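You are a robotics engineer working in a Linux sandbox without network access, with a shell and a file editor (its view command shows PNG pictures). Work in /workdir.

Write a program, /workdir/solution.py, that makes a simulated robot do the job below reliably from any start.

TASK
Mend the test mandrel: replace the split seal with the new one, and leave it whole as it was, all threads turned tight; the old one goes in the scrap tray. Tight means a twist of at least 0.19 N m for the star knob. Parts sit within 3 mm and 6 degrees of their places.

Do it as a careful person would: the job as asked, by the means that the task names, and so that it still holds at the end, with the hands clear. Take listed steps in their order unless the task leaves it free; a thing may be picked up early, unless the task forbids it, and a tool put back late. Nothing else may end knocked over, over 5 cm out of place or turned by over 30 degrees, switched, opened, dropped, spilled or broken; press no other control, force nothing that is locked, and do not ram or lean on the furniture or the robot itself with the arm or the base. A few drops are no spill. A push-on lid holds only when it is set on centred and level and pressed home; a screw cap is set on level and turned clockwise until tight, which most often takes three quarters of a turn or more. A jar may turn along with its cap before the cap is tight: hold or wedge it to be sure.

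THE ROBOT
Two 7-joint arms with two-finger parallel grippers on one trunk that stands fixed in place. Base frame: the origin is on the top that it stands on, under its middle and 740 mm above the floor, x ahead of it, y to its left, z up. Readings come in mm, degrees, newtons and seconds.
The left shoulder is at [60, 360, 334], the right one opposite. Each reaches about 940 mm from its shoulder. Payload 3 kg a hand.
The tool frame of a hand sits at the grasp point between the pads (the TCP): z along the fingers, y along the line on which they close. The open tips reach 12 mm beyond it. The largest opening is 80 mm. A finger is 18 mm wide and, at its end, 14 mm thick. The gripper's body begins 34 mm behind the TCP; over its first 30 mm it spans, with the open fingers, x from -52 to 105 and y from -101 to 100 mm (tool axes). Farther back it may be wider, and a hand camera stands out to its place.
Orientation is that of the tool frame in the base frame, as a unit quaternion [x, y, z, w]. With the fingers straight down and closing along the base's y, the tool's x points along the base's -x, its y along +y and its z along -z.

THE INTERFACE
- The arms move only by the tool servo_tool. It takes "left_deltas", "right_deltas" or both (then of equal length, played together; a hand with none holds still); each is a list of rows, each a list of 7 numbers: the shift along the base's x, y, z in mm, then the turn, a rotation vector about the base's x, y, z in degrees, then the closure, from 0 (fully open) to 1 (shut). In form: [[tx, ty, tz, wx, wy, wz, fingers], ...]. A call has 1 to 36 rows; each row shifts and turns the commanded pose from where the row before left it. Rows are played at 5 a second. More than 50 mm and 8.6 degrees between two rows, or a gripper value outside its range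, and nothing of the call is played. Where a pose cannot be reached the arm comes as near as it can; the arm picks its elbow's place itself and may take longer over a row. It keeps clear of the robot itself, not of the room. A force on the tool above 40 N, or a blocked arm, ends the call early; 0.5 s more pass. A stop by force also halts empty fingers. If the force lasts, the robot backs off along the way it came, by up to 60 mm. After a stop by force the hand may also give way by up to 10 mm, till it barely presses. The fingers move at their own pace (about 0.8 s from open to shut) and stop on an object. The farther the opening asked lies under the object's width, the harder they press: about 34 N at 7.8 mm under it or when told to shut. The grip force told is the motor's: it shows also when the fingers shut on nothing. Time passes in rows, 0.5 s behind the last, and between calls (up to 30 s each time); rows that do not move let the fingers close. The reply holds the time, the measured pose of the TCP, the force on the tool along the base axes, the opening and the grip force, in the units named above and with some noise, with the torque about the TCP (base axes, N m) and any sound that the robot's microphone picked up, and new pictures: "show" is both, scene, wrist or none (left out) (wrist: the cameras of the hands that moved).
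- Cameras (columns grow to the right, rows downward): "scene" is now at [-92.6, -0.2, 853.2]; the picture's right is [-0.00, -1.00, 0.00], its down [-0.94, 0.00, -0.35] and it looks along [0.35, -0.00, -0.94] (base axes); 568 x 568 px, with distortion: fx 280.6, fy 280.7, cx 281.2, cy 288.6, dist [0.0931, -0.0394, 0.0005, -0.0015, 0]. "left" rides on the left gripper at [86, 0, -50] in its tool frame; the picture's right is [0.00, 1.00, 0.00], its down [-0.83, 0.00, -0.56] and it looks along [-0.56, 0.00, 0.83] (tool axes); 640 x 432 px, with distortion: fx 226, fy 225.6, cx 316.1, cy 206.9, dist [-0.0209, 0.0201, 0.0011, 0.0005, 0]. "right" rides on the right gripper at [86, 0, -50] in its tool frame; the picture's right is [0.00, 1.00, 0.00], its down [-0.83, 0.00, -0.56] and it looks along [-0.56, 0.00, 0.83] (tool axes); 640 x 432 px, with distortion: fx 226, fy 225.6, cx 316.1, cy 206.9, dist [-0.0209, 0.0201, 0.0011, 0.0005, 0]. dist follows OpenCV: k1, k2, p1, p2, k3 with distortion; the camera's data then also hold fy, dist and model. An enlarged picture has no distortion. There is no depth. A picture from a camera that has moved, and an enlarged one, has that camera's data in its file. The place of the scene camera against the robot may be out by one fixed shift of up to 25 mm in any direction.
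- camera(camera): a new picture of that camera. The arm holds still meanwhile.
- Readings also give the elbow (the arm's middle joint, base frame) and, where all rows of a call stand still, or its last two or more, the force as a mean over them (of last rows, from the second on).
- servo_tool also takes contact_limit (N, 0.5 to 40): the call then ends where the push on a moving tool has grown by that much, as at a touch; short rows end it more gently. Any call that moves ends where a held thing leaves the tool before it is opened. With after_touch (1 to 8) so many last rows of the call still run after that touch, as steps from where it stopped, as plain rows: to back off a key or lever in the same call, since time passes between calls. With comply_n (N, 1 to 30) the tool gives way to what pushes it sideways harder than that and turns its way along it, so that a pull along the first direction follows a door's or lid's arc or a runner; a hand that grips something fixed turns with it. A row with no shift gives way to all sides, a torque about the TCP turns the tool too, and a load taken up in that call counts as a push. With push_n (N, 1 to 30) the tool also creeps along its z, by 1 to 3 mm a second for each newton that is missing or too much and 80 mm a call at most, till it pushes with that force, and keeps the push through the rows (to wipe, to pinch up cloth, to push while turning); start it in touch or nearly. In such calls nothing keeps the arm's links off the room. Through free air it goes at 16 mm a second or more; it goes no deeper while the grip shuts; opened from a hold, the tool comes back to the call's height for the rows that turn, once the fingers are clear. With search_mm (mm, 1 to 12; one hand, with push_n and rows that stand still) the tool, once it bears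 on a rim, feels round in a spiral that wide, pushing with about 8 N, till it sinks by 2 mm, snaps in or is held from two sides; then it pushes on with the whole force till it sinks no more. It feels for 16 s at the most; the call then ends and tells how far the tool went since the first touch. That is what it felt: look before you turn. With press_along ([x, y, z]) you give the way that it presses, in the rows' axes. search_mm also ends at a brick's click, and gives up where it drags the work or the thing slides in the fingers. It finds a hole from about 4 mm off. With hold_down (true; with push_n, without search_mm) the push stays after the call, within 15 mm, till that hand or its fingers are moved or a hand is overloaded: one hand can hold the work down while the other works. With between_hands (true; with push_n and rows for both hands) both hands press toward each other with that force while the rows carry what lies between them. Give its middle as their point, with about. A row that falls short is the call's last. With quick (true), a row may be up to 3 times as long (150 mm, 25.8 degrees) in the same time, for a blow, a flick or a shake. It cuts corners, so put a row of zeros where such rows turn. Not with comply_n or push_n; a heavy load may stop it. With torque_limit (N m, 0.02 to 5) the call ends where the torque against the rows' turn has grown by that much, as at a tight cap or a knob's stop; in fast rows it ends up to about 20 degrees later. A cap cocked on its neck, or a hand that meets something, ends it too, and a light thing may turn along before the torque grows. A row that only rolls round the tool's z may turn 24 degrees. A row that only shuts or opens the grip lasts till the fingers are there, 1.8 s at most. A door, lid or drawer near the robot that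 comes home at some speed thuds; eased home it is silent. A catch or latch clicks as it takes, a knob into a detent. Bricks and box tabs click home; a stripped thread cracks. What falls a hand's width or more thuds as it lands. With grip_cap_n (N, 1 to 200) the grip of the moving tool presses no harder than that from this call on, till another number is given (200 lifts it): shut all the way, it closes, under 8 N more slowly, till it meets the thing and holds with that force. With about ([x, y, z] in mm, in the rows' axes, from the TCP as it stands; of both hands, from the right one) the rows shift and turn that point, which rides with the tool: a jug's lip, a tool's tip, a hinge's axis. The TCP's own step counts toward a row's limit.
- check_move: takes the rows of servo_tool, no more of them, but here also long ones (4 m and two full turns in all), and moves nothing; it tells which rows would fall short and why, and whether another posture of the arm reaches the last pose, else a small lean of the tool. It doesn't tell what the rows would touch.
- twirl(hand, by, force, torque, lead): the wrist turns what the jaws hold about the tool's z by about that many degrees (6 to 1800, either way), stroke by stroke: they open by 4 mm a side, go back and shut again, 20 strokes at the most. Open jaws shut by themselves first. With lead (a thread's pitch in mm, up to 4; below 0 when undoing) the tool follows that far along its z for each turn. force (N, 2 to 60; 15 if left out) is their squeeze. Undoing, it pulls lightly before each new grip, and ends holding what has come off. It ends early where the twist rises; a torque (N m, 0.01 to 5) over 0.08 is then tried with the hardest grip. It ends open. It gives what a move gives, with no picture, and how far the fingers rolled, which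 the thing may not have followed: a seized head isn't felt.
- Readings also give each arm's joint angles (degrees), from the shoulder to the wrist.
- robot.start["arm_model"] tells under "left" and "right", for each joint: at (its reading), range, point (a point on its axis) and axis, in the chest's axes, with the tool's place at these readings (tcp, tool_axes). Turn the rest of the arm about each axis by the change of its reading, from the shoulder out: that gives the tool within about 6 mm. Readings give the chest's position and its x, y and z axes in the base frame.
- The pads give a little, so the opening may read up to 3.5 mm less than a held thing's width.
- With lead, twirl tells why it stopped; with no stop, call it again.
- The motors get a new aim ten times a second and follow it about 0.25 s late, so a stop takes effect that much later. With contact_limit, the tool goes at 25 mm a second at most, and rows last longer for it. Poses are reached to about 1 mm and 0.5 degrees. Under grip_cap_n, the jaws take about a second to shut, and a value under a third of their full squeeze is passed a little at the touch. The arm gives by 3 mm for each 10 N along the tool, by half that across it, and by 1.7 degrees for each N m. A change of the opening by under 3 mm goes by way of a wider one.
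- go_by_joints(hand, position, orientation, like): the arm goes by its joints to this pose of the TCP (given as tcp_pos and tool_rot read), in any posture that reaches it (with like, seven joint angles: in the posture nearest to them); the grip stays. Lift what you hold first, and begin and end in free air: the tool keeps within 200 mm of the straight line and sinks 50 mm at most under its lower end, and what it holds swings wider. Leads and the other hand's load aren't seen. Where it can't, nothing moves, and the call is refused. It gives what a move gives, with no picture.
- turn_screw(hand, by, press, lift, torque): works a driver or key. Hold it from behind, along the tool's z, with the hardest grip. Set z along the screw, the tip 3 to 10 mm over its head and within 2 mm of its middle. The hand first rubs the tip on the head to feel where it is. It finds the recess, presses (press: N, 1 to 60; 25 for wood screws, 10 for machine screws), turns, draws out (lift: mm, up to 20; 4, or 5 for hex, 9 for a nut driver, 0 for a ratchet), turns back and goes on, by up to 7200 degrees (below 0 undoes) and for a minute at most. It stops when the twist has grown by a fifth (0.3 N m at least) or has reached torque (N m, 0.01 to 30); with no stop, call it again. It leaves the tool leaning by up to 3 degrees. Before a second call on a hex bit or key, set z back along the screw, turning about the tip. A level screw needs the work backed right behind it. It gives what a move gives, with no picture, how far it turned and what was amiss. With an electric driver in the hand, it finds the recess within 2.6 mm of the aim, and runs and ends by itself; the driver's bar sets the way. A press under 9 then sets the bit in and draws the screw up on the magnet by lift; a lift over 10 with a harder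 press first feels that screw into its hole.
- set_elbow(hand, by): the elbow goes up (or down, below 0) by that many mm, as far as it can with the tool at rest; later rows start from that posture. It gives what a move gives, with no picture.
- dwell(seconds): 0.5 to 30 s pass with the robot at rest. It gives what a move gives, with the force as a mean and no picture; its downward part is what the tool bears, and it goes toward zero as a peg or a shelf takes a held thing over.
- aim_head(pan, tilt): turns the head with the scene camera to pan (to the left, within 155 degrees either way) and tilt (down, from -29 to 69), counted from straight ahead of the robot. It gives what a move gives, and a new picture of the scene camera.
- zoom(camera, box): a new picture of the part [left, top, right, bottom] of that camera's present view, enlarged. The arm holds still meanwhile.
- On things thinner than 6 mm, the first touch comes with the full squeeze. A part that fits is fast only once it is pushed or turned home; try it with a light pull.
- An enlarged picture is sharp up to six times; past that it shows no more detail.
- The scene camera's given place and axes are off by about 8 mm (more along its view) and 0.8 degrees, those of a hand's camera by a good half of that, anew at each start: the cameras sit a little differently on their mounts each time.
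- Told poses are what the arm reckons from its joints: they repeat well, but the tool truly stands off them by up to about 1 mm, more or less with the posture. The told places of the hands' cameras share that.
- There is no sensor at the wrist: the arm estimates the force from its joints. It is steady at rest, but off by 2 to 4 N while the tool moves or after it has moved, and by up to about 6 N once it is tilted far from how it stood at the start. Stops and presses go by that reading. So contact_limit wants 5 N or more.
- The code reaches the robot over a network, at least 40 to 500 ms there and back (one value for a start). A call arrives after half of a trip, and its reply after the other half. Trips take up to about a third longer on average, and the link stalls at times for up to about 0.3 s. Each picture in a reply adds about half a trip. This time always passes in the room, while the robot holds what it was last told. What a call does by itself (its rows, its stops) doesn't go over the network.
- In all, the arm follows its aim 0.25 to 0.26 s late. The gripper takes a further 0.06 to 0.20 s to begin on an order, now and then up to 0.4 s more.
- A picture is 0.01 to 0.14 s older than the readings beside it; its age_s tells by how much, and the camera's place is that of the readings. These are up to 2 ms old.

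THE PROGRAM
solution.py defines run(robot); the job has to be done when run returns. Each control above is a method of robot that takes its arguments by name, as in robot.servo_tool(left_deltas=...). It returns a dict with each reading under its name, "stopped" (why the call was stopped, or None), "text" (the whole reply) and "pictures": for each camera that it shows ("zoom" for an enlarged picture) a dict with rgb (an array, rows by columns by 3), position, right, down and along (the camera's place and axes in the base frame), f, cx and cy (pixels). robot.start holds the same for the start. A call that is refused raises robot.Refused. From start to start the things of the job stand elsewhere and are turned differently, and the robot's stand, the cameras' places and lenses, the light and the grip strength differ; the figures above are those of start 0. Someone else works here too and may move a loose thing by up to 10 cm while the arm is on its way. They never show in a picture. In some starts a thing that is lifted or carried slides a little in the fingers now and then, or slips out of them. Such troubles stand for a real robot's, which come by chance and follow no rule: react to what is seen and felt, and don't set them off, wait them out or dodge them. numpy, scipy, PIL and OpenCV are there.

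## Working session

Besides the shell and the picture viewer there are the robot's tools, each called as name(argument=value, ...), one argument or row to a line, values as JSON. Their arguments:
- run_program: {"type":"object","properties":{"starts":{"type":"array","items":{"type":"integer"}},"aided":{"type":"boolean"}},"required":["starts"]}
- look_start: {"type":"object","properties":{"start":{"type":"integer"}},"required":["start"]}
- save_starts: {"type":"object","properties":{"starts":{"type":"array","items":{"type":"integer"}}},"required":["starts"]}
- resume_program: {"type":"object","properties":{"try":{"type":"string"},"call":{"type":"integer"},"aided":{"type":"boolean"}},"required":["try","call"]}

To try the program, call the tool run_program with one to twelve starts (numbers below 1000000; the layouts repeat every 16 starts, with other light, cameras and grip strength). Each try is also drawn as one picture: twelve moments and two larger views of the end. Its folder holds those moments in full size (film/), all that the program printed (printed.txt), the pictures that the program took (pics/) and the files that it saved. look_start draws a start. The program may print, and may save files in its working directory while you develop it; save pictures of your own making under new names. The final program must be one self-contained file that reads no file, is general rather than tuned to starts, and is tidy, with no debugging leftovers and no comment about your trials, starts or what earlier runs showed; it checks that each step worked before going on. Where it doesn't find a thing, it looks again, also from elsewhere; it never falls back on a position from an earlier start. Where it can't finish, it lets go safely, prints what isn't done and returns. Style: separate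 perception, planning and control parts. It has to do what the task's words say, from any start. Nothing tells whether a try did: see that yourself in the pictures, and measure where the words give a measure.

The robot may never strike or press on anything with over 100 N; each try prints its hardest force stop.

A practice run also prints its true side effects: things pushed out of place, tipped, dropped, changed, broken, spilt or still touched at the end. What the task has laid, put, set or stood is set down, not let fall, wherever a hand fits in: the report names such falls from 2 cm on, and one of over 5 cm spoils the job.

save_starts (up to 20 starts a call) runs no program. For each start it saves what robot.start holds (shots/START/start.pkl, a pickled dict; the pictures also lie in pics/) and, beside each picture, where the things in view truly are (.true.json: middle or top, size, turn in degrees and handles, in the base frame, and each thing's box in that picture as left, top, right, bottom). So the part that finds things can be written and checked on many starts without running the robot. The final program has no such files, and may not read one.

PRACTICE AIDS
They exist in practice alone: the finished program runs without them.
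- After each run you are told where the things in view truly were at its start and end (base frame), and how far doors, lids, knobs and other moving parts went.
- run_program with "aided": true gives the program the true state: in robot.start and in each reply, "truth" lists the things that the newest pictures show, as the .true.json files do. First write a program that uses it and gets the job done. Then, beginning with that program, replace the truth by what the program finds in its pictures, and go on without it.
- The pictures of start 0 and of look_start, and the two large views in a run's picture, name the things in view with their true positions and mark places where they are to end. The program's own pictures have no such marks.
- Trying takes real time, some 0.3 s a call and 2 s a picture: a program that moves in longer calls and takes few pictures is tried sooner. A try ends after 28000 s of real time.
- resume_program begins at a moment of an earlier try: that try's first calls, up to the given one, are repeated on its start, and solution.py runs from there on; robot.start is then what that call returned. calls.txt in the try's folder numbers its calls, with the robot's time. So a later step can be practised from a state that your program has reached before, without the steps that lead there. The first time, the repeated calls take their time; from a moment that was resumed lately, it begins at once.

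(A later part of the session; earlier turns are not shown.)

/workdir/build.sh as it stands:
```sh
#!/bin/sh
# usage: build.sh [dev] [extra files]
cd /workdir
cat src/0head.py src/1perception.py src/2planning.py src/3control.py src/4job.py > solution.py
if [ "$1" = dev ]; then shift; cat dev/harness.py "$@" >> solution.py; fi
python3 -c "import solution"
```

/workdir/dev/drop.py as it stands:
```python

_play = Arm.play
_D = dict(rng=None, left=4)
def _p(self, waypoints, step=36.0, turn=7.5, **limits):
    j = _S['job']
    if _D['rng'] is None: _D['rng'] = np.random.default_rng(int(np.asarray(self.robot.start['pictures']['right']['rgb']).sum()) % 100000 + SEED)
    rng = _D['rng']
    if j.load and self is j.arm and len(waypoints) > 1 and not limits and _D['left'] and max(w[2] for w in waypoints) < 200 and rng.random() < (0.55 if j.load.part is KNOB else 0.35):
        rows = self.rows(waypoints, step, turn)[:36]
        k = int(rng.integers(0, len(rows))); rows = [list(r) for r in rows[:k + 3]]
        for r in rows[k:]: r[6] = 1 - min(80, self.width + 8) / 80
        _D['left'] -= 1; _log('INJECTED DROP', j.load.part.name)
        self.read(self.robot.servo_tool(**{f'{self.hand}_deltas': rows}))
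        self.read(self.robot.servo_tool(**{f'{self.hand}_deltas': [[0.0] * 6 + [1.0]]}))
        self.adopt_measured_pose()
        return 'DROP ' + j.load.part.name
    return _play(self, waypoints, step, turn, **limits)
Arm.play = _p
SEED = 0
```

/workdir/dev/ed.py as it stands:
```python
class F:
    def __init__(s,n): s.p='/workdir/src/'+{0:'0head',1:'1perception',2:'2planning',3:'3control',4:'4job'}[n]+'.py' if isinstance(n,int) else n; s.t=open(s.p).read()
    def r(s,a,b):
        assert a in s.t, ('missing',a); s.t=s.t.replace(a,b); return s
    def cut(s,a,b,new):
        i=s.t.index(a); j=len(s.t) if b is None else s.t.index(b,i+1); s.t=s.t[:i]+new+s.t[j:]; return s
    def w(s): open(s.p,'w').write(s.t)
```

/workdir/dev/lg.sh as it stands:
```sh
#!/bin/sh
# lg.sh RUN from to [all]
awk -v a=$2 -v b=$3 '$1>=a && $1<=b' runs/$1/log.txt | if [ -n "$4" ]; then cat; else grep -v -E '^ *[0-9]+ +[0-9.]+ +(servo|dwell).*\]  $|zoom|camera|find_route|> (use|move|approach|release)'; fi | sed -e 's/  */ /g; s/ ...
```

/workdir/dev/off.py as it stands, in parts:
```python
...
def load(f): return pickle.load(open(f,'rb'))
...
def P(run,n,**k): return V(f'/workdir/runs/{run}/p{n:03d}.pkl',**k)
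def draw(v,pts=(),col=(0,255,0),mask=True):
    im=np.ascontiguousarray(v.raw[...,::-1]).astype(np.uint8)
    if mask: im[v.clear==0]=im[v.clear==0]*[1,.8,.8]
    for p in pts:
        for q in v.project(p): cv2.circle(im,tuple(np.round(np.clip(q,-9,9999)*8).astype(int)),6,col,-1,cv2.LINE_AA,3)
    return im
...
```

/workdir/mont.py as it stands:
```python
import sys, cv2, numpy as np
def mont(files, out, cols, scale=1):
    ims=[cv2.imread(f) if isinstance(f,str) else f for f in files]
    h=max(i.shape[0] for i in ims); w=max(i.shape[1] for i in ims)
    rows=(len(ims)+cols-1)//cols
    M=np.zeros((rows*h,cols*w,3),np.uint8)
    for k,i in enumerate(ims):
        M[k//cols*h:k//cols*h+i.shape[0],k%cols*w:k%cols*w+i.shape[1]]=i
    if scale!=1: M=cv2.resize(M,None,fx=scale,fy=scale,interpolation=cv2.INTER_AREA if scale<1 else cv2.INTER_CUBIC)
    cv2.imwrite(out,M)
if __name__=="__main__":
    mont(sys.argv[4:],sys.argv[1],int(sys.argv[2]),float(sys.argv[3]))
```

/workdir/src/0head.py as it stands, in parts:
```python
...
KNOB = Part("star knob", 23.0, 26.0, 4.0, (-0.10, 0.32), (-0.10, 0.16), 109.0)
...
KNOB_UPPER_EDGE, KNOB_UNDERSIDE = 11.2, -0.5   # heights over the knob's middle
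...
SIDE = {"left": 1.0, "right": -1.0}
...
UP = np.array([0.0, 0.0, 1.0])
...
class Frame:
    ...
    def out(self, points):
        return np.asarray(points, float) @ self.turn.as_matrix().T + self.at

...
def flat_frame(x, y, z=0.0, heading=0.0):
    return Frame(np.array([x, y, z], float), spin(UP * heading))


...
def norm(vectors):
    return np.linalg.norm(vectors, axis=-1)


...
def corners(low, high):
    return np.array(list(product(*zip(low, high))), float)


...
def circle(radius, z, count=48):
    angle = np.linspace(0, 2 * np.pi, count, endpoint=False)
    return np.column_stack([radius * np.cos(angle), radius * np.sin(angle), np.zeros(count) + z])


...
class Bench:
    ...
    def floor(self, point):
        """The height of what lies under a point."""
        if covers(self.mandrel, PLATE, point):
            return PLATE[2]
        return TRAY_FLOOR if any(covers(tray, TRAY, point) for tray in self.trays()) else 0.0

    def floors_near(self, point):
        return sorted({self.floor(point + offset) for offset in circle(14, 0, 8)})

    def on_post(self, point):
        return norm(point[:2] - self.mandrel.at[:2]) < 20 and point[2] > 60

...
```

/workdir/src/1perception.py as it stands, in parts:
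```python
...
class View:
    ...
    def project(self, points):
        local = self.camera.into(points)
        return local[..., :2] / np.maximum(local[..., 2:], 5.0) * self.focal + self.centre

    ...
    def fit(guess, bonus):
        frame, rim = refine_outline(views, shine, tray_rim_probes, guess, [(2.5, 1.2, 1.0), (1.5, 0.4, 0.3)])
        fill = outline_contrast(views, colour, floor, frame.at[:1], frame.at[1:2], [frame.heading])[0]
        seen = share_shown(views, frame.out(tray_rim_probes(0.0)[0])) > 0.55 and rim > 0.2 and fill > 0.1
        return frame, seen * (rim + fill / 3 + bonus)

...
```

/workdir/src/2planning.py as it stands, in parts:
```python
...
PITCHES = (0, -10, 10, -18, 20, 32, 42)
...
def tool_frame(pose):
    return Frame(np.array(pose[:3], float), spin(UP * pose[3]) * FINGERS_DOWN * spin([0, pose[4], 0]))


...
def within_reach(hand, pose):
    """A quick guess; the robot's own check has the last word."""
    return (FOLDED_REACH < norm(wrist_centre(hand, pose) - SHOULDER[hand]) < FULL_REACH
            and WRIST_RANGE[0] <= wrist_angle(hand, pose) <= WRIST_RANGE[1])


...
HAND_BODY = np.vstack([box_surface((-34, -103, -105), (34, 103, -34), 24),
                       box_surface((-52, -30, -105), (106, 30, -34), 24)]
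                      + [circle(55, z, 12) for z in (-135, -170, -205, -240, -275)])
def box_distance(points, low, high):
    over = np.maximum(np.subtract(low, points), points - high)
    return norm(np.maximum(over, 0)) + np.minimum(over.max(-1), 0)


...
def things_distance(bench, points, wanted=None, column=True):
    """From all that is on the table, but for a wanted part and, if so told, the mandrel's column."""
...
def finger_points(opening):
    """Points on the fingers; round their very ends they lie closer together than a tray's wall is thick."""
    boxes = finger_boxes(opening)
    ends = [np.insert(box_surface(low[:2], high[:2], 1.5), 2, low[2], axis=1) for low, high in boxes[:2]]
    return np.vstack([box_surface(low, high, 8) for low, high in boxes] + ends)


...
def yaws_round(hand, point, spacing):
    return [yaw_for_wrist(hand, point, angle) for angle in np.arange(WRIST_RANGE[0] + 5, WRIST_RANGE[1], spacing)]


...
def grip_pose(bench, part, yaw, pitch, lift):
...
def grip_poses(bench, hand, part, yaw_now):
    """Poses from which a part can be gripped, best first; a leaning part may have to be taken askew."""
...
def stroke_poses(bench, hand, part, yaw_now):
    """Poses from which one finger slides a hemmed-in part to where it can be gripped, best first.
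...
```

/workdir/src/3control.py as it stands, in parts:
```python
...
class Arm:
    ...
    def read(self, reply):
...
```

```bash
cd /workdir && python3 dev/off.py 2 0.9 026_start5 190 191 026_start12 465 466; cat > /tmp/t.py <<'E'
exec(open('dev/off.py').read())
b=P('026_start12',466).bench; b.parts[KNOB]=flat_frame(100,222,13)
print({p.name:f.at for p,f in b.parts.items()},b.mandrel.at,b.seal_tray and b.seal_tray.at,b.leaflet.at)
for h in SIDE:
    g=grip_poses(b,h,KNOB,0); print(h,len(g),[tuple(x[3:].round().astype(int).tolist()) for x in g])
    t=time.time(); g=stroke_poses(b,h,KNOB,0); print(h,len(g),time.time()-t)
E
python3 /tmp/t.py;  grep -E "check " runs/026_start12/log.txt | sed -n '1,60p' | grep -o -E "short by.*" | sed 's/no clear posture reaches the last pose from here//; s/degrees//g; s/it does with the tool//; s/about.*//' | cut -c1-70 | awk 'NR%3==0'
```

```text
{'pressure ring': array([194.79, -18.17,  88.  ]), 'split seal': array([194.79, -18.17,  73.  ]), 'new seal': array([ 32.47, 202.34,   8.  ]), 'star knob': array([100., 222.,  13.])} [194.79 -18.17   0.  ] [204.4 221.2   0. ] [373.3 -81.1   0. ]
left 0 []
left 0 0.06878399848937988
right 10 [(151, 10), (151, 0), (-14, 10), (136, 0), (166, -10), (-9, 20), (136, -10), (151, -10), (166, -18), (136, 10)]
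right 1 1.4347007274627686
short by 4.0 mm and 1.0 ; ;  turned by [29.0, 8.0, 0.0]  
short by 26.0 mm and 0.0 ; ;  turned by [29.0, 8.0, 0.0]  
short by 54.0 mm and 0.0 ; ;  turned by [21.0, 22.0, 0.0]  
short by 19.0 mm and 0.0 ; ;  turned by [21.0, 22.0, 0.0]  
short by 66.0 mm and 0.0 ; )
short by 21.0 mm and 0.0 ; )
short by 87.0 mm and 0.0 ; )
short by 27.0 mm and 0.0 ; )
short by 42.0 mm and 0.0 ; ;  turned by [10.0, 11.0, 0.0]  
short by 42.0 mm and 0.0 ; ;  turned by [10.0, 11.0, 0.0]  
short by 71.0 mm and 0.0 ; )
short by 24.0 mm and 0.0 ; )
short by 53.0 mm and 17.0 ; ;  turned by [21.0, 22.0, 0.0]  
short by 34.0 mm and 0.0 ; ;  turned by [21.0, 22.0, 0.0]  
short by 14.0 mm and 5.0 ; )
short by 40.0 mm and 0.0 ; )
short by 85.0 mm and 1.0 ; ;  turned by [15.0, 26.0, 0.0]  
short by 25.0 mm and 0.0 ; ;  turned by [15.0, 26.0, 0.0]  
short by 50.0 mm and 0.0 ; ;  turned by [22.0, -21.0, 0.0]  
short by 16.0 mm and 0.0 ; ;  turned by [15.0, 0.0, 0.0]  
```

View /workdir/pics/m.png

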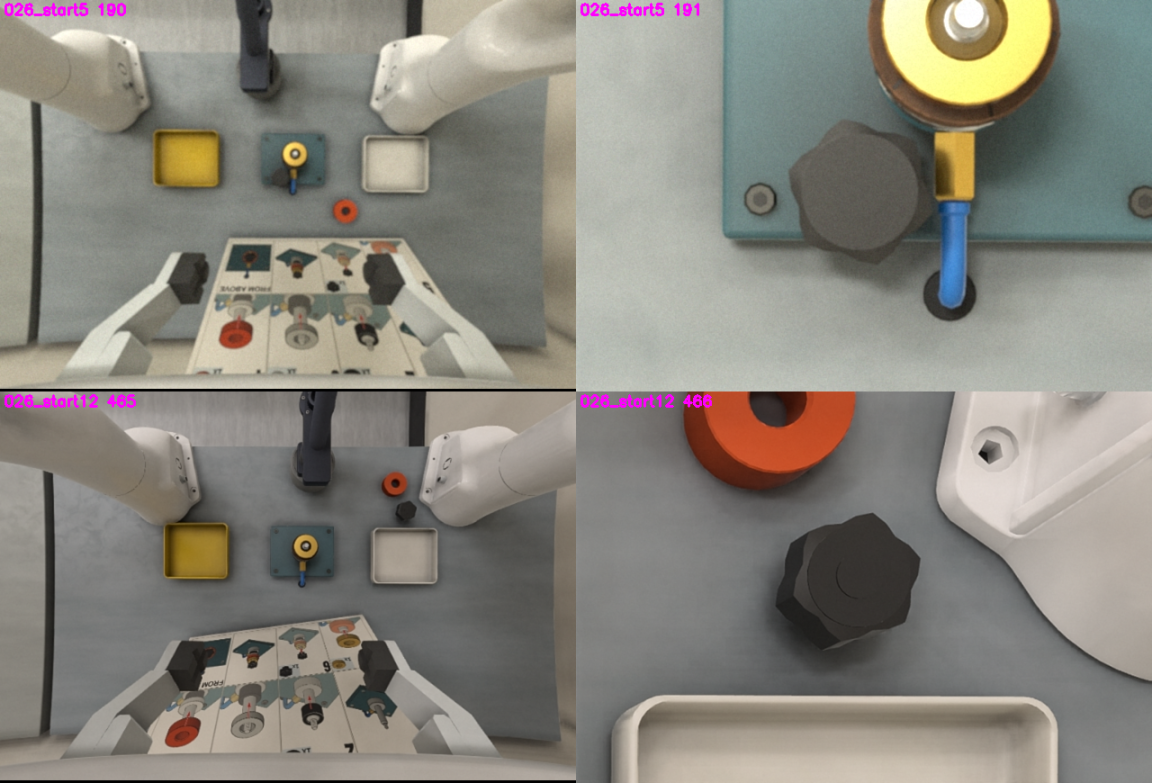

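```bash
cd /workdir && cat > /tmp/t.py <<'E'
exec(open('dev/off.py').read())
ims=[]
run='026_start5'
last=P(run,191); m=last.bench.mandrel; mount=last.d['mount']
ns=[int(l.split()[0]) for l in open(f'runs/{run}/log.txt') if ' zoom' in l][:3]
for n in ns:
    v=P(run,n,mount=mount)
    im=draw(v,[m.at+corners((24,-6.5,15),(50,6.5,31))],mask=False)
    for z,c in ((15,(0,0,255)),(23,(0,255,255)),(31,(255,0,255))):
        for q in v.project(m.at+[[x,0,z] for x in (50,60,70,80,90)]): cv2.circle(im,tuple(q.round().astype(int)),2,c,-1)
    ims.append(im)
mont(ims,'pics/m.png',3,0.8)
E
python3 /tmp/t.py
```

```text
(no output)
```

View /workdir/pics/m.png

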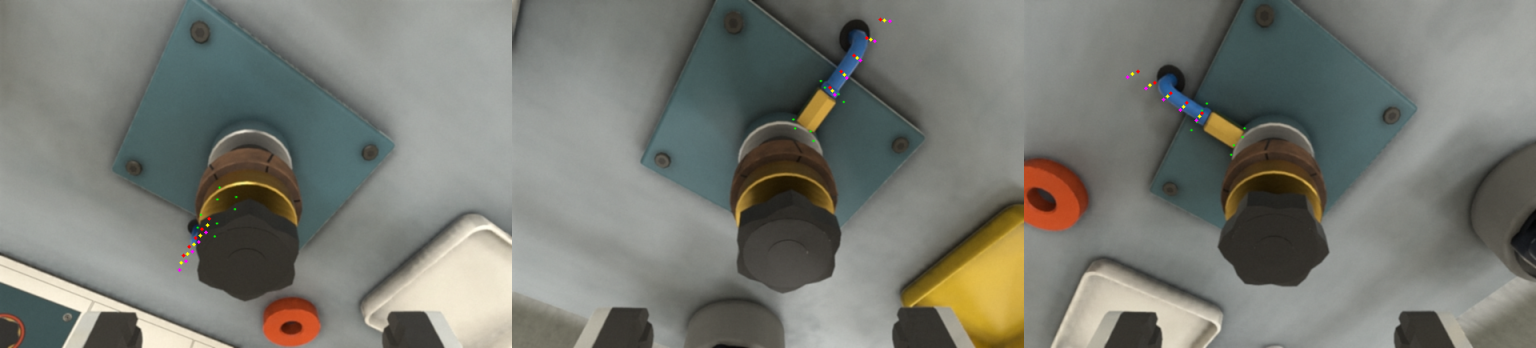

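```bash
cd /workdir && python3 - <<'E'
exec(open('dev/ed.py').read())
F(2).r('''                 box_distance(points - bench.mandrel.at, (0, -9, 0), (92, 9, 34))]  # the hose
''','''                 box_distance(points - bench.mandrel.at, *HOSE)]
''').r('''        point = frame.at + UP * part.grip_height
    else:
        point = frame.out(UP * (KNOB_UPPER_EDGE / 2 if part is KNOB else 0)) + UP * lift
    return np.array([*point[:2], max(point[2], bench''','''        point = frame.at + UP * part.grip_height
    else:
        point = frame.out(UP * (KNOB_UPPER_EDGE / 2 if part is KNOB else 0))
    return np.array([*point[:2], max(point[2] + lift, bench''').r('''    choices = yaws_round(hand, frame.at, 5), PITCHES, [0]
''','''    choices = yaws_round(hand, frame.at, 5), PITCHES, [0, 11] if part is KNOB and frame.tilt < 90 else [0]
''').r("min(8 * load.roll, 100) + lift))","min(8 * load.roll, 100) + lift ** 2 / 4))").w()
F(0).r('''BOLT_RADIUS = 5.0
''','''BOLT_RADIUS = 5.0
HOSE = ((0, -6, 0), (88, 6, 29))               # a box round it, from the foot of the mandrel's axis
''').w()
E
cat > /tmp/t.py <<'E'
exec(open('dev/off.py').read())
b=P('026_start5',191).bench; b.parts[KNOB]=flat_frame(240,51,28)
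print(b.leaflet.at,b.mandrel.at)
for h in SIDE:
    t=time.time();g=grip_poses(b,h,KNOB,0); print(h,len(g),[tuple(x[2:].round().astype(int).tolist()) for x in g],time.time()-t)
    t=time.time(); g=stroke_poses(b,h,KNOB,0); print(h,len(g),time.time()-t)
f=finger_points(53)
for yaw in range(-75,20,10):
  for flip in (0,180):
    row=[]
    for pitch in PITCHES:
        p=grip_pose(b,KNOB,yaw+flip,pitch,11); t=tool_frame(p)
        row.append('%d:%4.0f/%3.0f%s'%(pitch,things_distance(b,t.out(HAND_BODY),KNOB),things_distance(b,t.out(f),KNOB),''.join(h[0] for h in SIDE if any(within_reach(h,p+[0,0,0,k,0]) for k in (-360,0,360)))))
    print(yaw+flip,*row)
E
python3 /tmp/t.py
```

```text
[383.8 139.7   0. ] [194.91  79.84   0.  ]
left 1 [(43, -60, 42)] 2.0999927520751953
left 0 0.9482285976409912
right 0 [] 2.1437997817993164
right 0 0.9870591163635254
-75 0: -18/  2l -10: -24/ -5l 10: -13/  2l -18: -23/-10l 20:  -8/  0l 32:  -5/ -1l 42:   2/ -2l
105 0: -18/  2lr -10: -13/  2lr 10: -24/ -5lr -18: -10/  0lr 20: -23/-11lr 32: -20/-18lr 42: -19/-22lr
-65 0: -18/  2l -10: -25/  0l 10: -12/  3l -18: -25/ -5l 20: -13/  4l 32:  -4/  3l 42:   7/  3l
115 0: -18/  2lr -10: -15/  3lr 10: -19/  0lr -18: -10/  4lr 20: -21/ -6lr 32: -24/-12lr 42: -26/-17lr
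-55 0: -12/  2l -10: -16/  1l 10:  -8/  2l -18: -17/ -0l 20:  -6/  2l 32:   3/  1l 42:  13/ -1l
125 0: -17/  2lr -10:  -9/  2lr 10: -15/  1lr -18:  -4/  2lr 20: -16/ -0lr 32: -18/ -6lr 42: -18/ -9lr
-45 0: -18/  2l -10: -18/  1l 10: -14/  1l -18: -21/ -0l 20:  -9/ -0l 32:   3/ -1l 42:  14/ -1l
135 0: -18/  2lr -10:  -9/  1lr 10: -22/  1lr -18:  -4/ -0lr 20: -19/ -0lr 32: -22/ -1lr 42: -23/ -1lr
-35 0: -16/  2lr -10: -14/  1lr 10:  -8/  1lr -18: -17/ -0lr 20:  -5/ -0lr 32:   5/ -1lr 42:  15/ -1lr
145 0: -18/  2lr -10:  -9/  1lr 10: -18/  1lr -18:  -4/ -0lr 20: -17/ -0lr 32: -16/ -1lr 42: -16/ -1lr
-25 0: -18/  2lr -10: -17/  1lr 10: -13/  1lr -18: -20/ -0lr 20:  -8/ -0lr 32:   4/ -1lr 42:  14/ -1lr
155 0: -18/  2lr -10:  -9/  1lr 10: -22/  1lr -18:  -4/ -0lr 20: -19/ -0lr 32: -19/ -1lr 42: -20/ -1lr
-15 0: -15/  2lr -10: -17/  1lr 10:  -9/  1lr -18: -20/ -0lr 20:  -8/ -0lr 32:   2/ -1lr 42:  13/ -1lr
165 0: -18/  2lr -10:  -9/  1lr 10: -18/  1lr -18:  -4/ -0lr 20: -18/ -0lr 32: -21/ -2lr 42: -21/ -5lr
-5 0: -16/  2lr -10: -21/  1lr 10: -11/  1lr -18: -22/ -2lr 20: -10/ -0lr 32:  -1/ -1lr 42:   9/ -1lr
175 0: -18/  2lr -10: -10/  1lr 10: -16/  1lr -18:  -6/ -0lr 20: -17/ -3lr 32: -20/ -9lr 42: -21/-13lr
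5 0: -18/  2lr -10: -24/ -2lr 10: -12/  1lr -18: -25/ -7lr 20: -12/ -0lr 32:  -5/ -1lr 42:   4/ -1lr
185 0: -18/  2lr -10: -12/  1lr 10: -24/ -2lr -18: -12/ -0lr 20: -25/ -8lr 32: -24/-15lr 42: -24/-19lr
15 0: -18/ -2lr -10: -21/ -9lr 10: -13/ -2lr -18: -18/-14lr 20:  -8/ -3lr 32:  -5/ -5lr 42:   1/ -6lr
195 0: -18/ -2lr -10: -13/ -2lr 10: -21/ -9lr -18:  -9/ -3lr 20: -18/-15lr 32: -17/-21lr 42: -20/-25lr
```

```bash
cd /workdir && f(){ W=175 dev/lg.sh $1 $2 $3 | grep -E "fit_|find_part \($4|! (move|approach)|> pick|= approach" | grep -v "! approach"; echo; }; f 026_start6 86 200 split; f 026_start0 130 200 new; f 026_start3 46 100 star; f 026_start7 185 260 press
```

```text
 88 358.0 ! move the right arm was stopped: DROP split seal
 93 363.7 = fit_on_post (split seal) (<[197.7 180.6 72.9] tilt 0.0 head 51>, 0.00) TRUE [195.0, 51.0, 34.0] tilt 1
 96 368.0 = fit_on_post (split seal) (<[196.9 178.5 72.9] tilt 0.0 head -32>, 0.00) TRUE [195.0, 51.0, 34.0] tilt 1
 102 377.6 = fit_lying (split seal) (<[194. 54.3 24.6] tilt 45.8 head 42>, 0.93) TRUE [195.0, 51.0, 34.0] tilt 1
 102 377.6 > pick (split seal, [195.6 -71. 0. ])
 105 393.1 = fit_lying (split seal) (<[192.6 49.3 27.1] tilt 125.3 head -48>, 0.69) TRUE [195.0, 51.0, 34.0] tilt 1
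 105 393.1 = find_part (split seal) None TRUE [195.0, 51.0, 34.0] tilt 1
 107 398.9 = fit_lying (split seal) (<[194.6 50.6 27.5] tilt 113.5 head -54>, 0.69) TRUE [195.0, 51.0, 34.0] tilt 1
 110 404.4 = fit_lying (split seal) (<[193.4 52.2 23.9] tilt 42.9 head 48>, 0.53) TRUE [195.0, 51.0, 34.0] tilt 1
 115 413.8 = fit_lying (split seal) (<[193.1 50. 27.5] tilt 113.6 head -59>, 0.70) TRUE [195.0, 51.0, 34.0] tilt 1
 115 413.8 = find_part (split seal) None TRUE [195.0, 51.0, 34.0] tilt 1
 117 419.3 = fit_lying (split seal) (<[196.7 54.5 28.8] tilt 104.8 head 122>, 0.65) TRUE [195.0, 51.0, 34.0] tilt 1
 120 424.8 = fit_lying (split seal) (<[193.1 52.8 27.3] tilt 124.8 head -128>, 0.72) TRUE [195.0, 51.0, 34.0] tilt 1
 125 434.3 = fit_lying (split seal) (<[195. 47.1 25.7] tilt 49.7 head 101>, 0.59) TRUE [195.0, 51.0, 34.0] tilt 1
 125 434.3 = find_part (split seal) None TRUE [195.0, 51.0, 34.0] tilt 1
 127 439.1 = fit_lying (split seal) (<[194.6 50.5 27.5] tilt 81.2 head 145>, 0.66) TRUE [195.0, 51.0, 34.0] tilt 1
 130 444.3 = fit_lying (split seal) (<[191.8 49.4 25.3] tilt 48.8 head 16>, 0.56) TRUE [195.0, 51.0, 34.0] tilt 1
 132 449.6 ! move the split seal is not where it was
 145 479.4 = fit_on_post (split seal) (<[197.3 180.4 72.9] tilt 0.0 head 51>, 0.00) TRUE [195.0, 51.0, 34.0] tilt 1
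 148 483.7 = fit_on_post (split seal) (<[196.4 179.7 72.9] tilt 0.0 head -8>, 0.00) TRUE [195.0, 51.0, 34.0] tilt 1
 154 493.2 = fit_lying (split seal) (<[192.7 56.1 18.7] tilt 25.2 head 88>, 0.94) TRUE [195.0, 51.0, 34.0] tilt 1
 154 493.2 > pick (split seal, [195.6 -70.6 0. ])
 157 502.6 = fit_lying (split seal) (<[193.9 48.7 24. ] tilt 43.4 head -91>, 0.52) TRUE [195.0, 51.0, 34.0] tilt 1
 157 502.6 = find_part (split seal) None TRUE [195.0, 51.0, 34.0] tilt 1
 159 507.1 = fit_lying (split seal) (<[196.7 50.6 27.7] tilt 55.8 head -133>, 0.65) TRUE [195.0, 51.0, 34.0] tilt 1
 162 512.3 = fit_lying (split seal) (<[195.7 53.7 24.2] tilt 43.9 head -92>, 0.52) TRUE [195.0, 51.0, 34.0] tilt 1
 164 517.4 ! move the split seal is not where it was
 177 543.1 = fit_on_post (split seal) (<[197.3 180.4 72.9] tilt 0.0 head 51>, 0.00) TRUE [195.0, 51.0, 34.0] tilt 1
 180 547.5 = fit_on_post (split seal) (<[197.3 177.3 72.9] tilt 0.0 head -31>, 0.00) TRUE [195.0, 51.0, 34.0] tilt 1
 186 556.9 = fit_lying (split seal) (<[194.1 54.5 24.5] tilt 44.8 head 43>, 0.92) TRUE [195.0, 51.0, 34.0] tilt 1
 186 556.9 > pick (split seal, [196. -71. 0.])
 189 570.0 = fit_lying (split seal) (<[193. 48.5 26.8] tilt 126.0 head -42>, 0.61) TRUE [195.0, 51.0, 34.0] tilt 1
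 189 570.0 = find_part (split seal) None TRUE [195.0, 51.0, 34.0] tilt 1
 191 574.5 = fit_lying (split seal) (<[194.8 50.5 27.7] tilt 110.6 head -45>, 0.70) TRUE [195.0, 51.0, 34.0] tilt 1
 194 579.8 = fit_lying (split seal) (<[194.7 54.8 24.9] tilt 46.6 head 123>, 0.54) TRUE [195.0, 51.0, 34.0] tilt 1
 199 588.6 = fit_lying (split seal) (<[192.8 49.6 27.5] tilt 82.1 head 130>, 0.65) TRUE [195.0, 51.0, 34.0] tilt 1
 199 588.6 = find_part (split seal) None TRUE [195.0, 51.0, 34.0] tilt 1

 132 437.9 ! move the right arm was stopped: DROP new seal
 137 442.8 = fit_on_post (new seal) (<[199.6 78.7 126. ] tilt 22.5 head 0>, 0.34) TRUE [118.0, 147.0, 18.0] tilt 158
 140 447.5 = fit_on_post (new seal) (<[196.3 82.4 72.9] tilt 0.0 head -16>, 0.00) TRUE [118.0, 147.0, 18.0] tilt 158
 146 457.1 = fit_lying (new seal) (<[118.1 148.2 17.6] tilt 22.6 head -126>, 1.00) TRUE [118.0, 147.0, 18.0] tilt 158
 146 457.1 > pick (new seal, [195.1 80.8 73. ])
 161 471.0 = fit_lying (new seal) (<[116.5 147. 20.6] tilt 31.8 head 142>, 1.00) TRUE [118.0, 147.0, 18.0] tilt 158
 161 471.0 = find_part (new seal) <[116.5 147. 20.6] tilt 31.8 head 142> TRUE [118.0, 147.0, 18.0] tilt 158
 164 476.5 = fit_lying (new seal) (<[120.3 145.1 15.4] tilt 17.7 head -67>, 0.90) TRUE [118.0, 147.0, 18.0] tilt 158
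 164 476.5 = find_part (new seal) <[120.3 145.1 15.4] tilt 17.7 head -67> TRUE [118.0, 147.0, 18.0] tilt 158
 167 482.7 = fit_lying (new seal) (<[117.3 147.3 18.3] tilt 25.2 head 167>, 1.00) TRUE [118.0, 147.0, 18.0] tilt 158
 167 482.7 = find_part (new seal) <[117.3 147.3 18.3] tilt 25.2 head 167> TRUE [118.0, 147.0, 18.0] tilt 158
 176 491.0 = fit_lying (new seal) (<[120.5 145.1 14.9] tilt 16.4 head -73>, 0.96) TRUE [118.0, 147.0, 18.0] tilt 158
 176 491.0 = find_part (new seal) <[120.5 145.1 14.9] tilt 16.4 head -73> TRUE [118.0, 147.0, 18.0] tilt 158
 180 498.6 = fit_lying (new seal) (<[117.5 147.6 18.7] tilt 26.2 head -126>, 1.00) TRUE [118.0, 147.0, 18.0] tilt 158
 180 498.6 = find_part (new seal) <[117.5 147.6 18.7] tilt 26.2 head -126> TRUE [118.0, 147.0, 18.0] tilt 158
 180 498.6 ! move the place of the new seal does not settle
 189 514.9 = fit_lying (new seal) (<[117.3 147.6 16.2] tilt 20.6 head 180>, 0.98) TRUE [118.0, 147.0, 18.0] tilt 158
 189 514.9 = find_part (new seal) <[117.3 147.6 16.2] tilt 20.6 head 180> TRUE [118.0, 147.0, 18.0] tilt 158
 189 514.9 > pick (new seal, [195.1 80.8 73. ])

 48 291.8 ! move the right arm was stopped: DROP star knob
 53 296.5 = fit_on_post (star knob) (<[192.6 82.4 109. ] tilt 0.0 head 8>, 0.14) TRUE [291.0, -22.0, 13.0] tilt 0
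 56 300.3 = fit_on_post (star knob) (<[193.6 76.6 108.7] tilt 0.0 head -25>, 0.26) TRUE [291.0, -22.0, 13.0] tilt 0
 62 309.0 = fit_lying (star knob) (<[292.1 -21.4 13. ] tilt 0.0 head 9>, 1.00) TRUE [291.0, -22.0, 13.0] tilt 0
 62 309.0 > pick (star knob, [194.9 80.8 109. ])
 65 317.2 = find_part (star knob) <[290.3 -20.5 13. ] tilt 0.0 head 9> TRUE [291.0, -22.0, 13.0] tilt 0
 67 319.6 = fit_lying (star knob) (<[285.7 -10.1 17.5] tilt 44.6 head -100>, 0.22) TRUE [338.0, -86.0, 13.0] tilt 0
 70 325.9 = fit_lying (star knob) (<[289.9 -20.7 13. ] tilt 0.0 head 0>, 0.00) TRUE [338.0, -86.0, 13.0] tilt 0
 72 331.9 ! move the star knob is not where it was
 85 356.0 = fit_on_post (star knob) (<[195.9 84.2 108.9] tilt 0.0 head -8>, 0.10) TRUE [338.0, -86.0, 13.0] tilt 0
 88 359.8 = fit_on_post (star knob) (<[192.3 81.3 109.4] tilt 0.0 head 10>, 0.30) TRUE [338.0, -86.0, 13.0] tilt 0
 94 368.4 = fit_lying (star knob) (<[338.6 -86.6 13. ] tilt 0.0 head 9>, 0.98) TRUE [338.0, -86.0, 13.0] tilt 0
 94 368.4 > pick (star knob, [194.9 80.8 109. ])
 97 375.2 = find_part (star knob) <[337.6 -86.1 13. ] tilt 0.0 head 9> TRUE [338.0, -86.0, 13.0] tilt 0
 99 377.6 = fit_lying (star knob) (<[338.2 -86.3 13.3] tilt 0.1 head 9>, 0.98) TRUE [338.0, -86.0, 13.0] tilt 0
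 99 377.6 = approach (star knob, function, 53.00) [338.2 -86.3 17.3 -0.5 0. ] TRUE [338.0, -86.0, 13.0] tilt 0

 187 426.4 ! move the right arm was stopped: DROP pressure ring
 200 447.1 = fit_on_post (pressure ring) (<[201.8 71.4 91.5] tilt 0.0 head 11>, 0.00) TRUE [86.0, -44.0, 7.0] tilt 0
 203 451.0 = fit_on_post (pressure ring) (<[208. 83.4 93.6] tilt 0.0 head -5>, 0.06) TRUE [86.0, -44.0, 7.0] tilt 0
 209 460.0 = fit_lying (pressure ring) (<[87.2 -45.1 7. ] tilt 0.0 head -9>, 0.99) TRUE [86.0, -44.0, 7.0] tilt 0
 209 460.0 > pick (pressure ring, [195.4 79.9 88. ])
 218 468.9 = find_part (pressure ring) <[86.6 -44.7 7. ] tilt 0.0 head -1> TRUE [86.0, -44.0, 7.0] tilt 0
 220 472.2 = fit_lying (pressure ring) (<[85.7 -45.2 7. ] tilt 0.0 head -0>, 0.00) TRUE [176.0, -45.0, 7.0] tilt 0
 233 478.7 = fit_lying (pressure ring) (<[88.1 -44. 7. ] tilt 0.0 head 0>, 0.00) TRUE [176.0, -45.0, 7.0] tilt 0
 235 482.6 ! move the pressure ring is not where it was
 248 504.1 = fit_on_post (pressure ring) (<[201. 72.3 90. ] tilt 0.0 head 13>, 0.02) TRUE [176.0, -45.0, 7.0] tilt 0
 251 508.1 = fit_on_post (pressure ring) (<[208.3 83.4 93.6] tilt 0.0 head -9>, 0.04) TRUE [176.0, -45.0, 7.0] tilt 0
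 257 517.1 = fit_lying (pressure ring) (<[176. -46.4 11. ] tilt 11.3 head -136>, 0.99) TRUE [176.0, -45.0, 7.0] tilt 0
 257 517.1 > pick (pressure ring, [195.4 79.9 88. ])
 260 527.7 = fit_lying (pressure ring) (<[176.3 -44.5 11.7] tilt 13.4 head -141>, 0.92) TRUE [176.0, -45.0, 7.0] tilt 0
 260 527.7 = find_part (pressure ring) <[176.3 -44.5 11.7] tilt 13.4 head -141> TRUE [176.0, -45.0, 7.0] tilt 0
```

```bash
cd /workdir && W=175 dev/lg.sh 026_start7 310 362 | grep -v -E "find_(tray|leaflet)|find_part \((star|press|new)" | head -50
```

```text
 310 611.3 > lay_down (function)
 314 613.9 INJECTED DROP split seal
 315 618.7 servo l 6 [194.3 -170.1 143.7] [-140.7 -0.5 -0.4] F [-3.6 0.3 0.5] Tz -0.1 w 61.0 0.1 q [94 17 -18 128 10 36 -72] ['heard: thud']
 316 620.2 ! lay_down the left arm was stopped: DROP split seal
 316 620.2 ! move the left arm was stopped: DROP split seal
 316 620.2 > back_off ()
 321 625.9 = fit_on_post (split seal) (<[191.6 82.2 72.9] tilt 0.0 head -17>, 0.00) TRUE [197.0, -168.0, 12.0] tilt 0
 324 630.0 = fit_on_post (split seal) (<[193.1 79.7 72.9] tilt 0.0 head 25>, 0.00) TRUE [197.0, -168.0, 12.0] tilt 0
 330 638.7 = fit_lying (split seal) (<[197.4 -168.2 12.1] tilt 0.0 head 16>, 1.00) TRUE [197.0, -168.0, 12.0] tilt 0
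 330 638.7 > pick (split seal, [193.6 -171.4 0. ])
 333 646.8 = find_part (split seal) <[197.3 -169.2 12. ] tilt 0.0 head 6> TRUE [197.0, -168.0, 12.0] tilt 0
 335 649.7 = fit_lying (split seal) (<[196.8 -168.9 12. ] tilt 0.1 head 1>, 1.00) TRUE [197.0, -168.0, 12.0] tilt 0
 335 649.7 = approach (split seal, function, 61.00) [196.8 -168.9 17.7 9.6 0. ] TRUE [197.0, -168.0, 12.0] tilt 0
 341 659.9 > lay_down (function)
 346 664.4 = fit_held (split seal) (<[-0. 0.6 7. ] tilt 179.8 head -171>, 0.99) world <[193.9 -170.7 54.3] tilt 0.1 head 0> TRUE [194.0, -170.0, 55.0] tilt 0
 348 669.2 servo l 6 {'cl': 6} [193.5 -172.8 18.5] [9.1 0.3 0.3] F [-2. 0.4 1.5] Tz -0.09 w 52.9 36.4 q [80 34 -4 125 6 22 81] stopped in row 6 (left hand): TOUCH
 352 673.3 = fit_lying (split seal) (<[193.7 -172.7 12. ] tilt 0.1 head -1>, 1.00) TRUE [194.0, -172.0, 12.0] tilt 0
 352 673.3 > pick (new seal, [195.6 79.2 73. ])
 352 673.3 > withdraw ()
 355 680.8 go_by l 0 {'like': [55.0, 0.0, 0.0, 90.0, 0.0, 90.0, 0.0]} [378.5 -94.1 524.4] [-55. 0.2 0.2] F [-1.5 1.1 -0.1] Tz -0.11 w 79.8 0.0 q [59 0 -4 90 0 90 0] 
 357 686.5 go_by l 0 {'like': [70.0, 0.0, -70.0, 58.0, 0.0, 122.0, 0.0]} [512.7 359.8 716.3] [-0.1 -0.2 0.1] F [-1.8 0. -0.3] Tz -0.11 w 79.8 0.0 q [59 0 -59 58 0 122 0] 
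 358 689.3 go_by r 0 {'like': [55.0, 0.0, 0.0, 90.0, 0.0, 90.0, 0.0]} [378.1 94.2 525.6] [55. -0. -0.2] F [-0.4 -0.9 -0.1] Tz 0.01 w 80.0 0.0 q [84 0 -29 90 0 90 0] 
 362 697.3 = find_part (split seal) None TRUE [194.0, -172.0, 12.0] tilt 0
```

```bash
cd /workdir && python3 - <<'E'
exec(open('dev/ed.py').read())
F(0).r('''    def floors_near(self, point):
        return sorted({self.floor(point + offset) for offset in circle(14, 0, 8)})
''','''    def floors_near(self, point, part):
        """The heights of all that a part near a point may rest on, other parts included."""
        tops = {frame.at[2] + other.height / 2 for other, frame in self.parts.items()
                if other is not part and not self.on_post(frame.at) and norm((frame.at - point)[:2]) < 30}
        return sorted(tops | {self.floor(point + offset) for offset in circle(14, 0, 8)})
''').w()
F(1).r('''        frame, support = fit(views, part, place, bench.floors_near(place))
        if support + 0.2 * min(score, 1) > 0.9:
            return frame
''','''        frame, support = fit(views, part, place, bench.floors_near(place, part))
        if support + 0.2 * min(score, 1) > 0.9:  # a wide picture shows a lean too roughly to improve on it
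            return last if fit is fit_lying and norm(frame.at - last.at) < 6 else frame
''').w()
F(4).r("self.bench.floors_near(near))","self.bench.floors_near(near, part))").w()
E
sed -i 's/^SEED = .*/SEED = 1/' dev/drop.py; ./build.sh dev dev/drop.py
```

```text
(no output)
```

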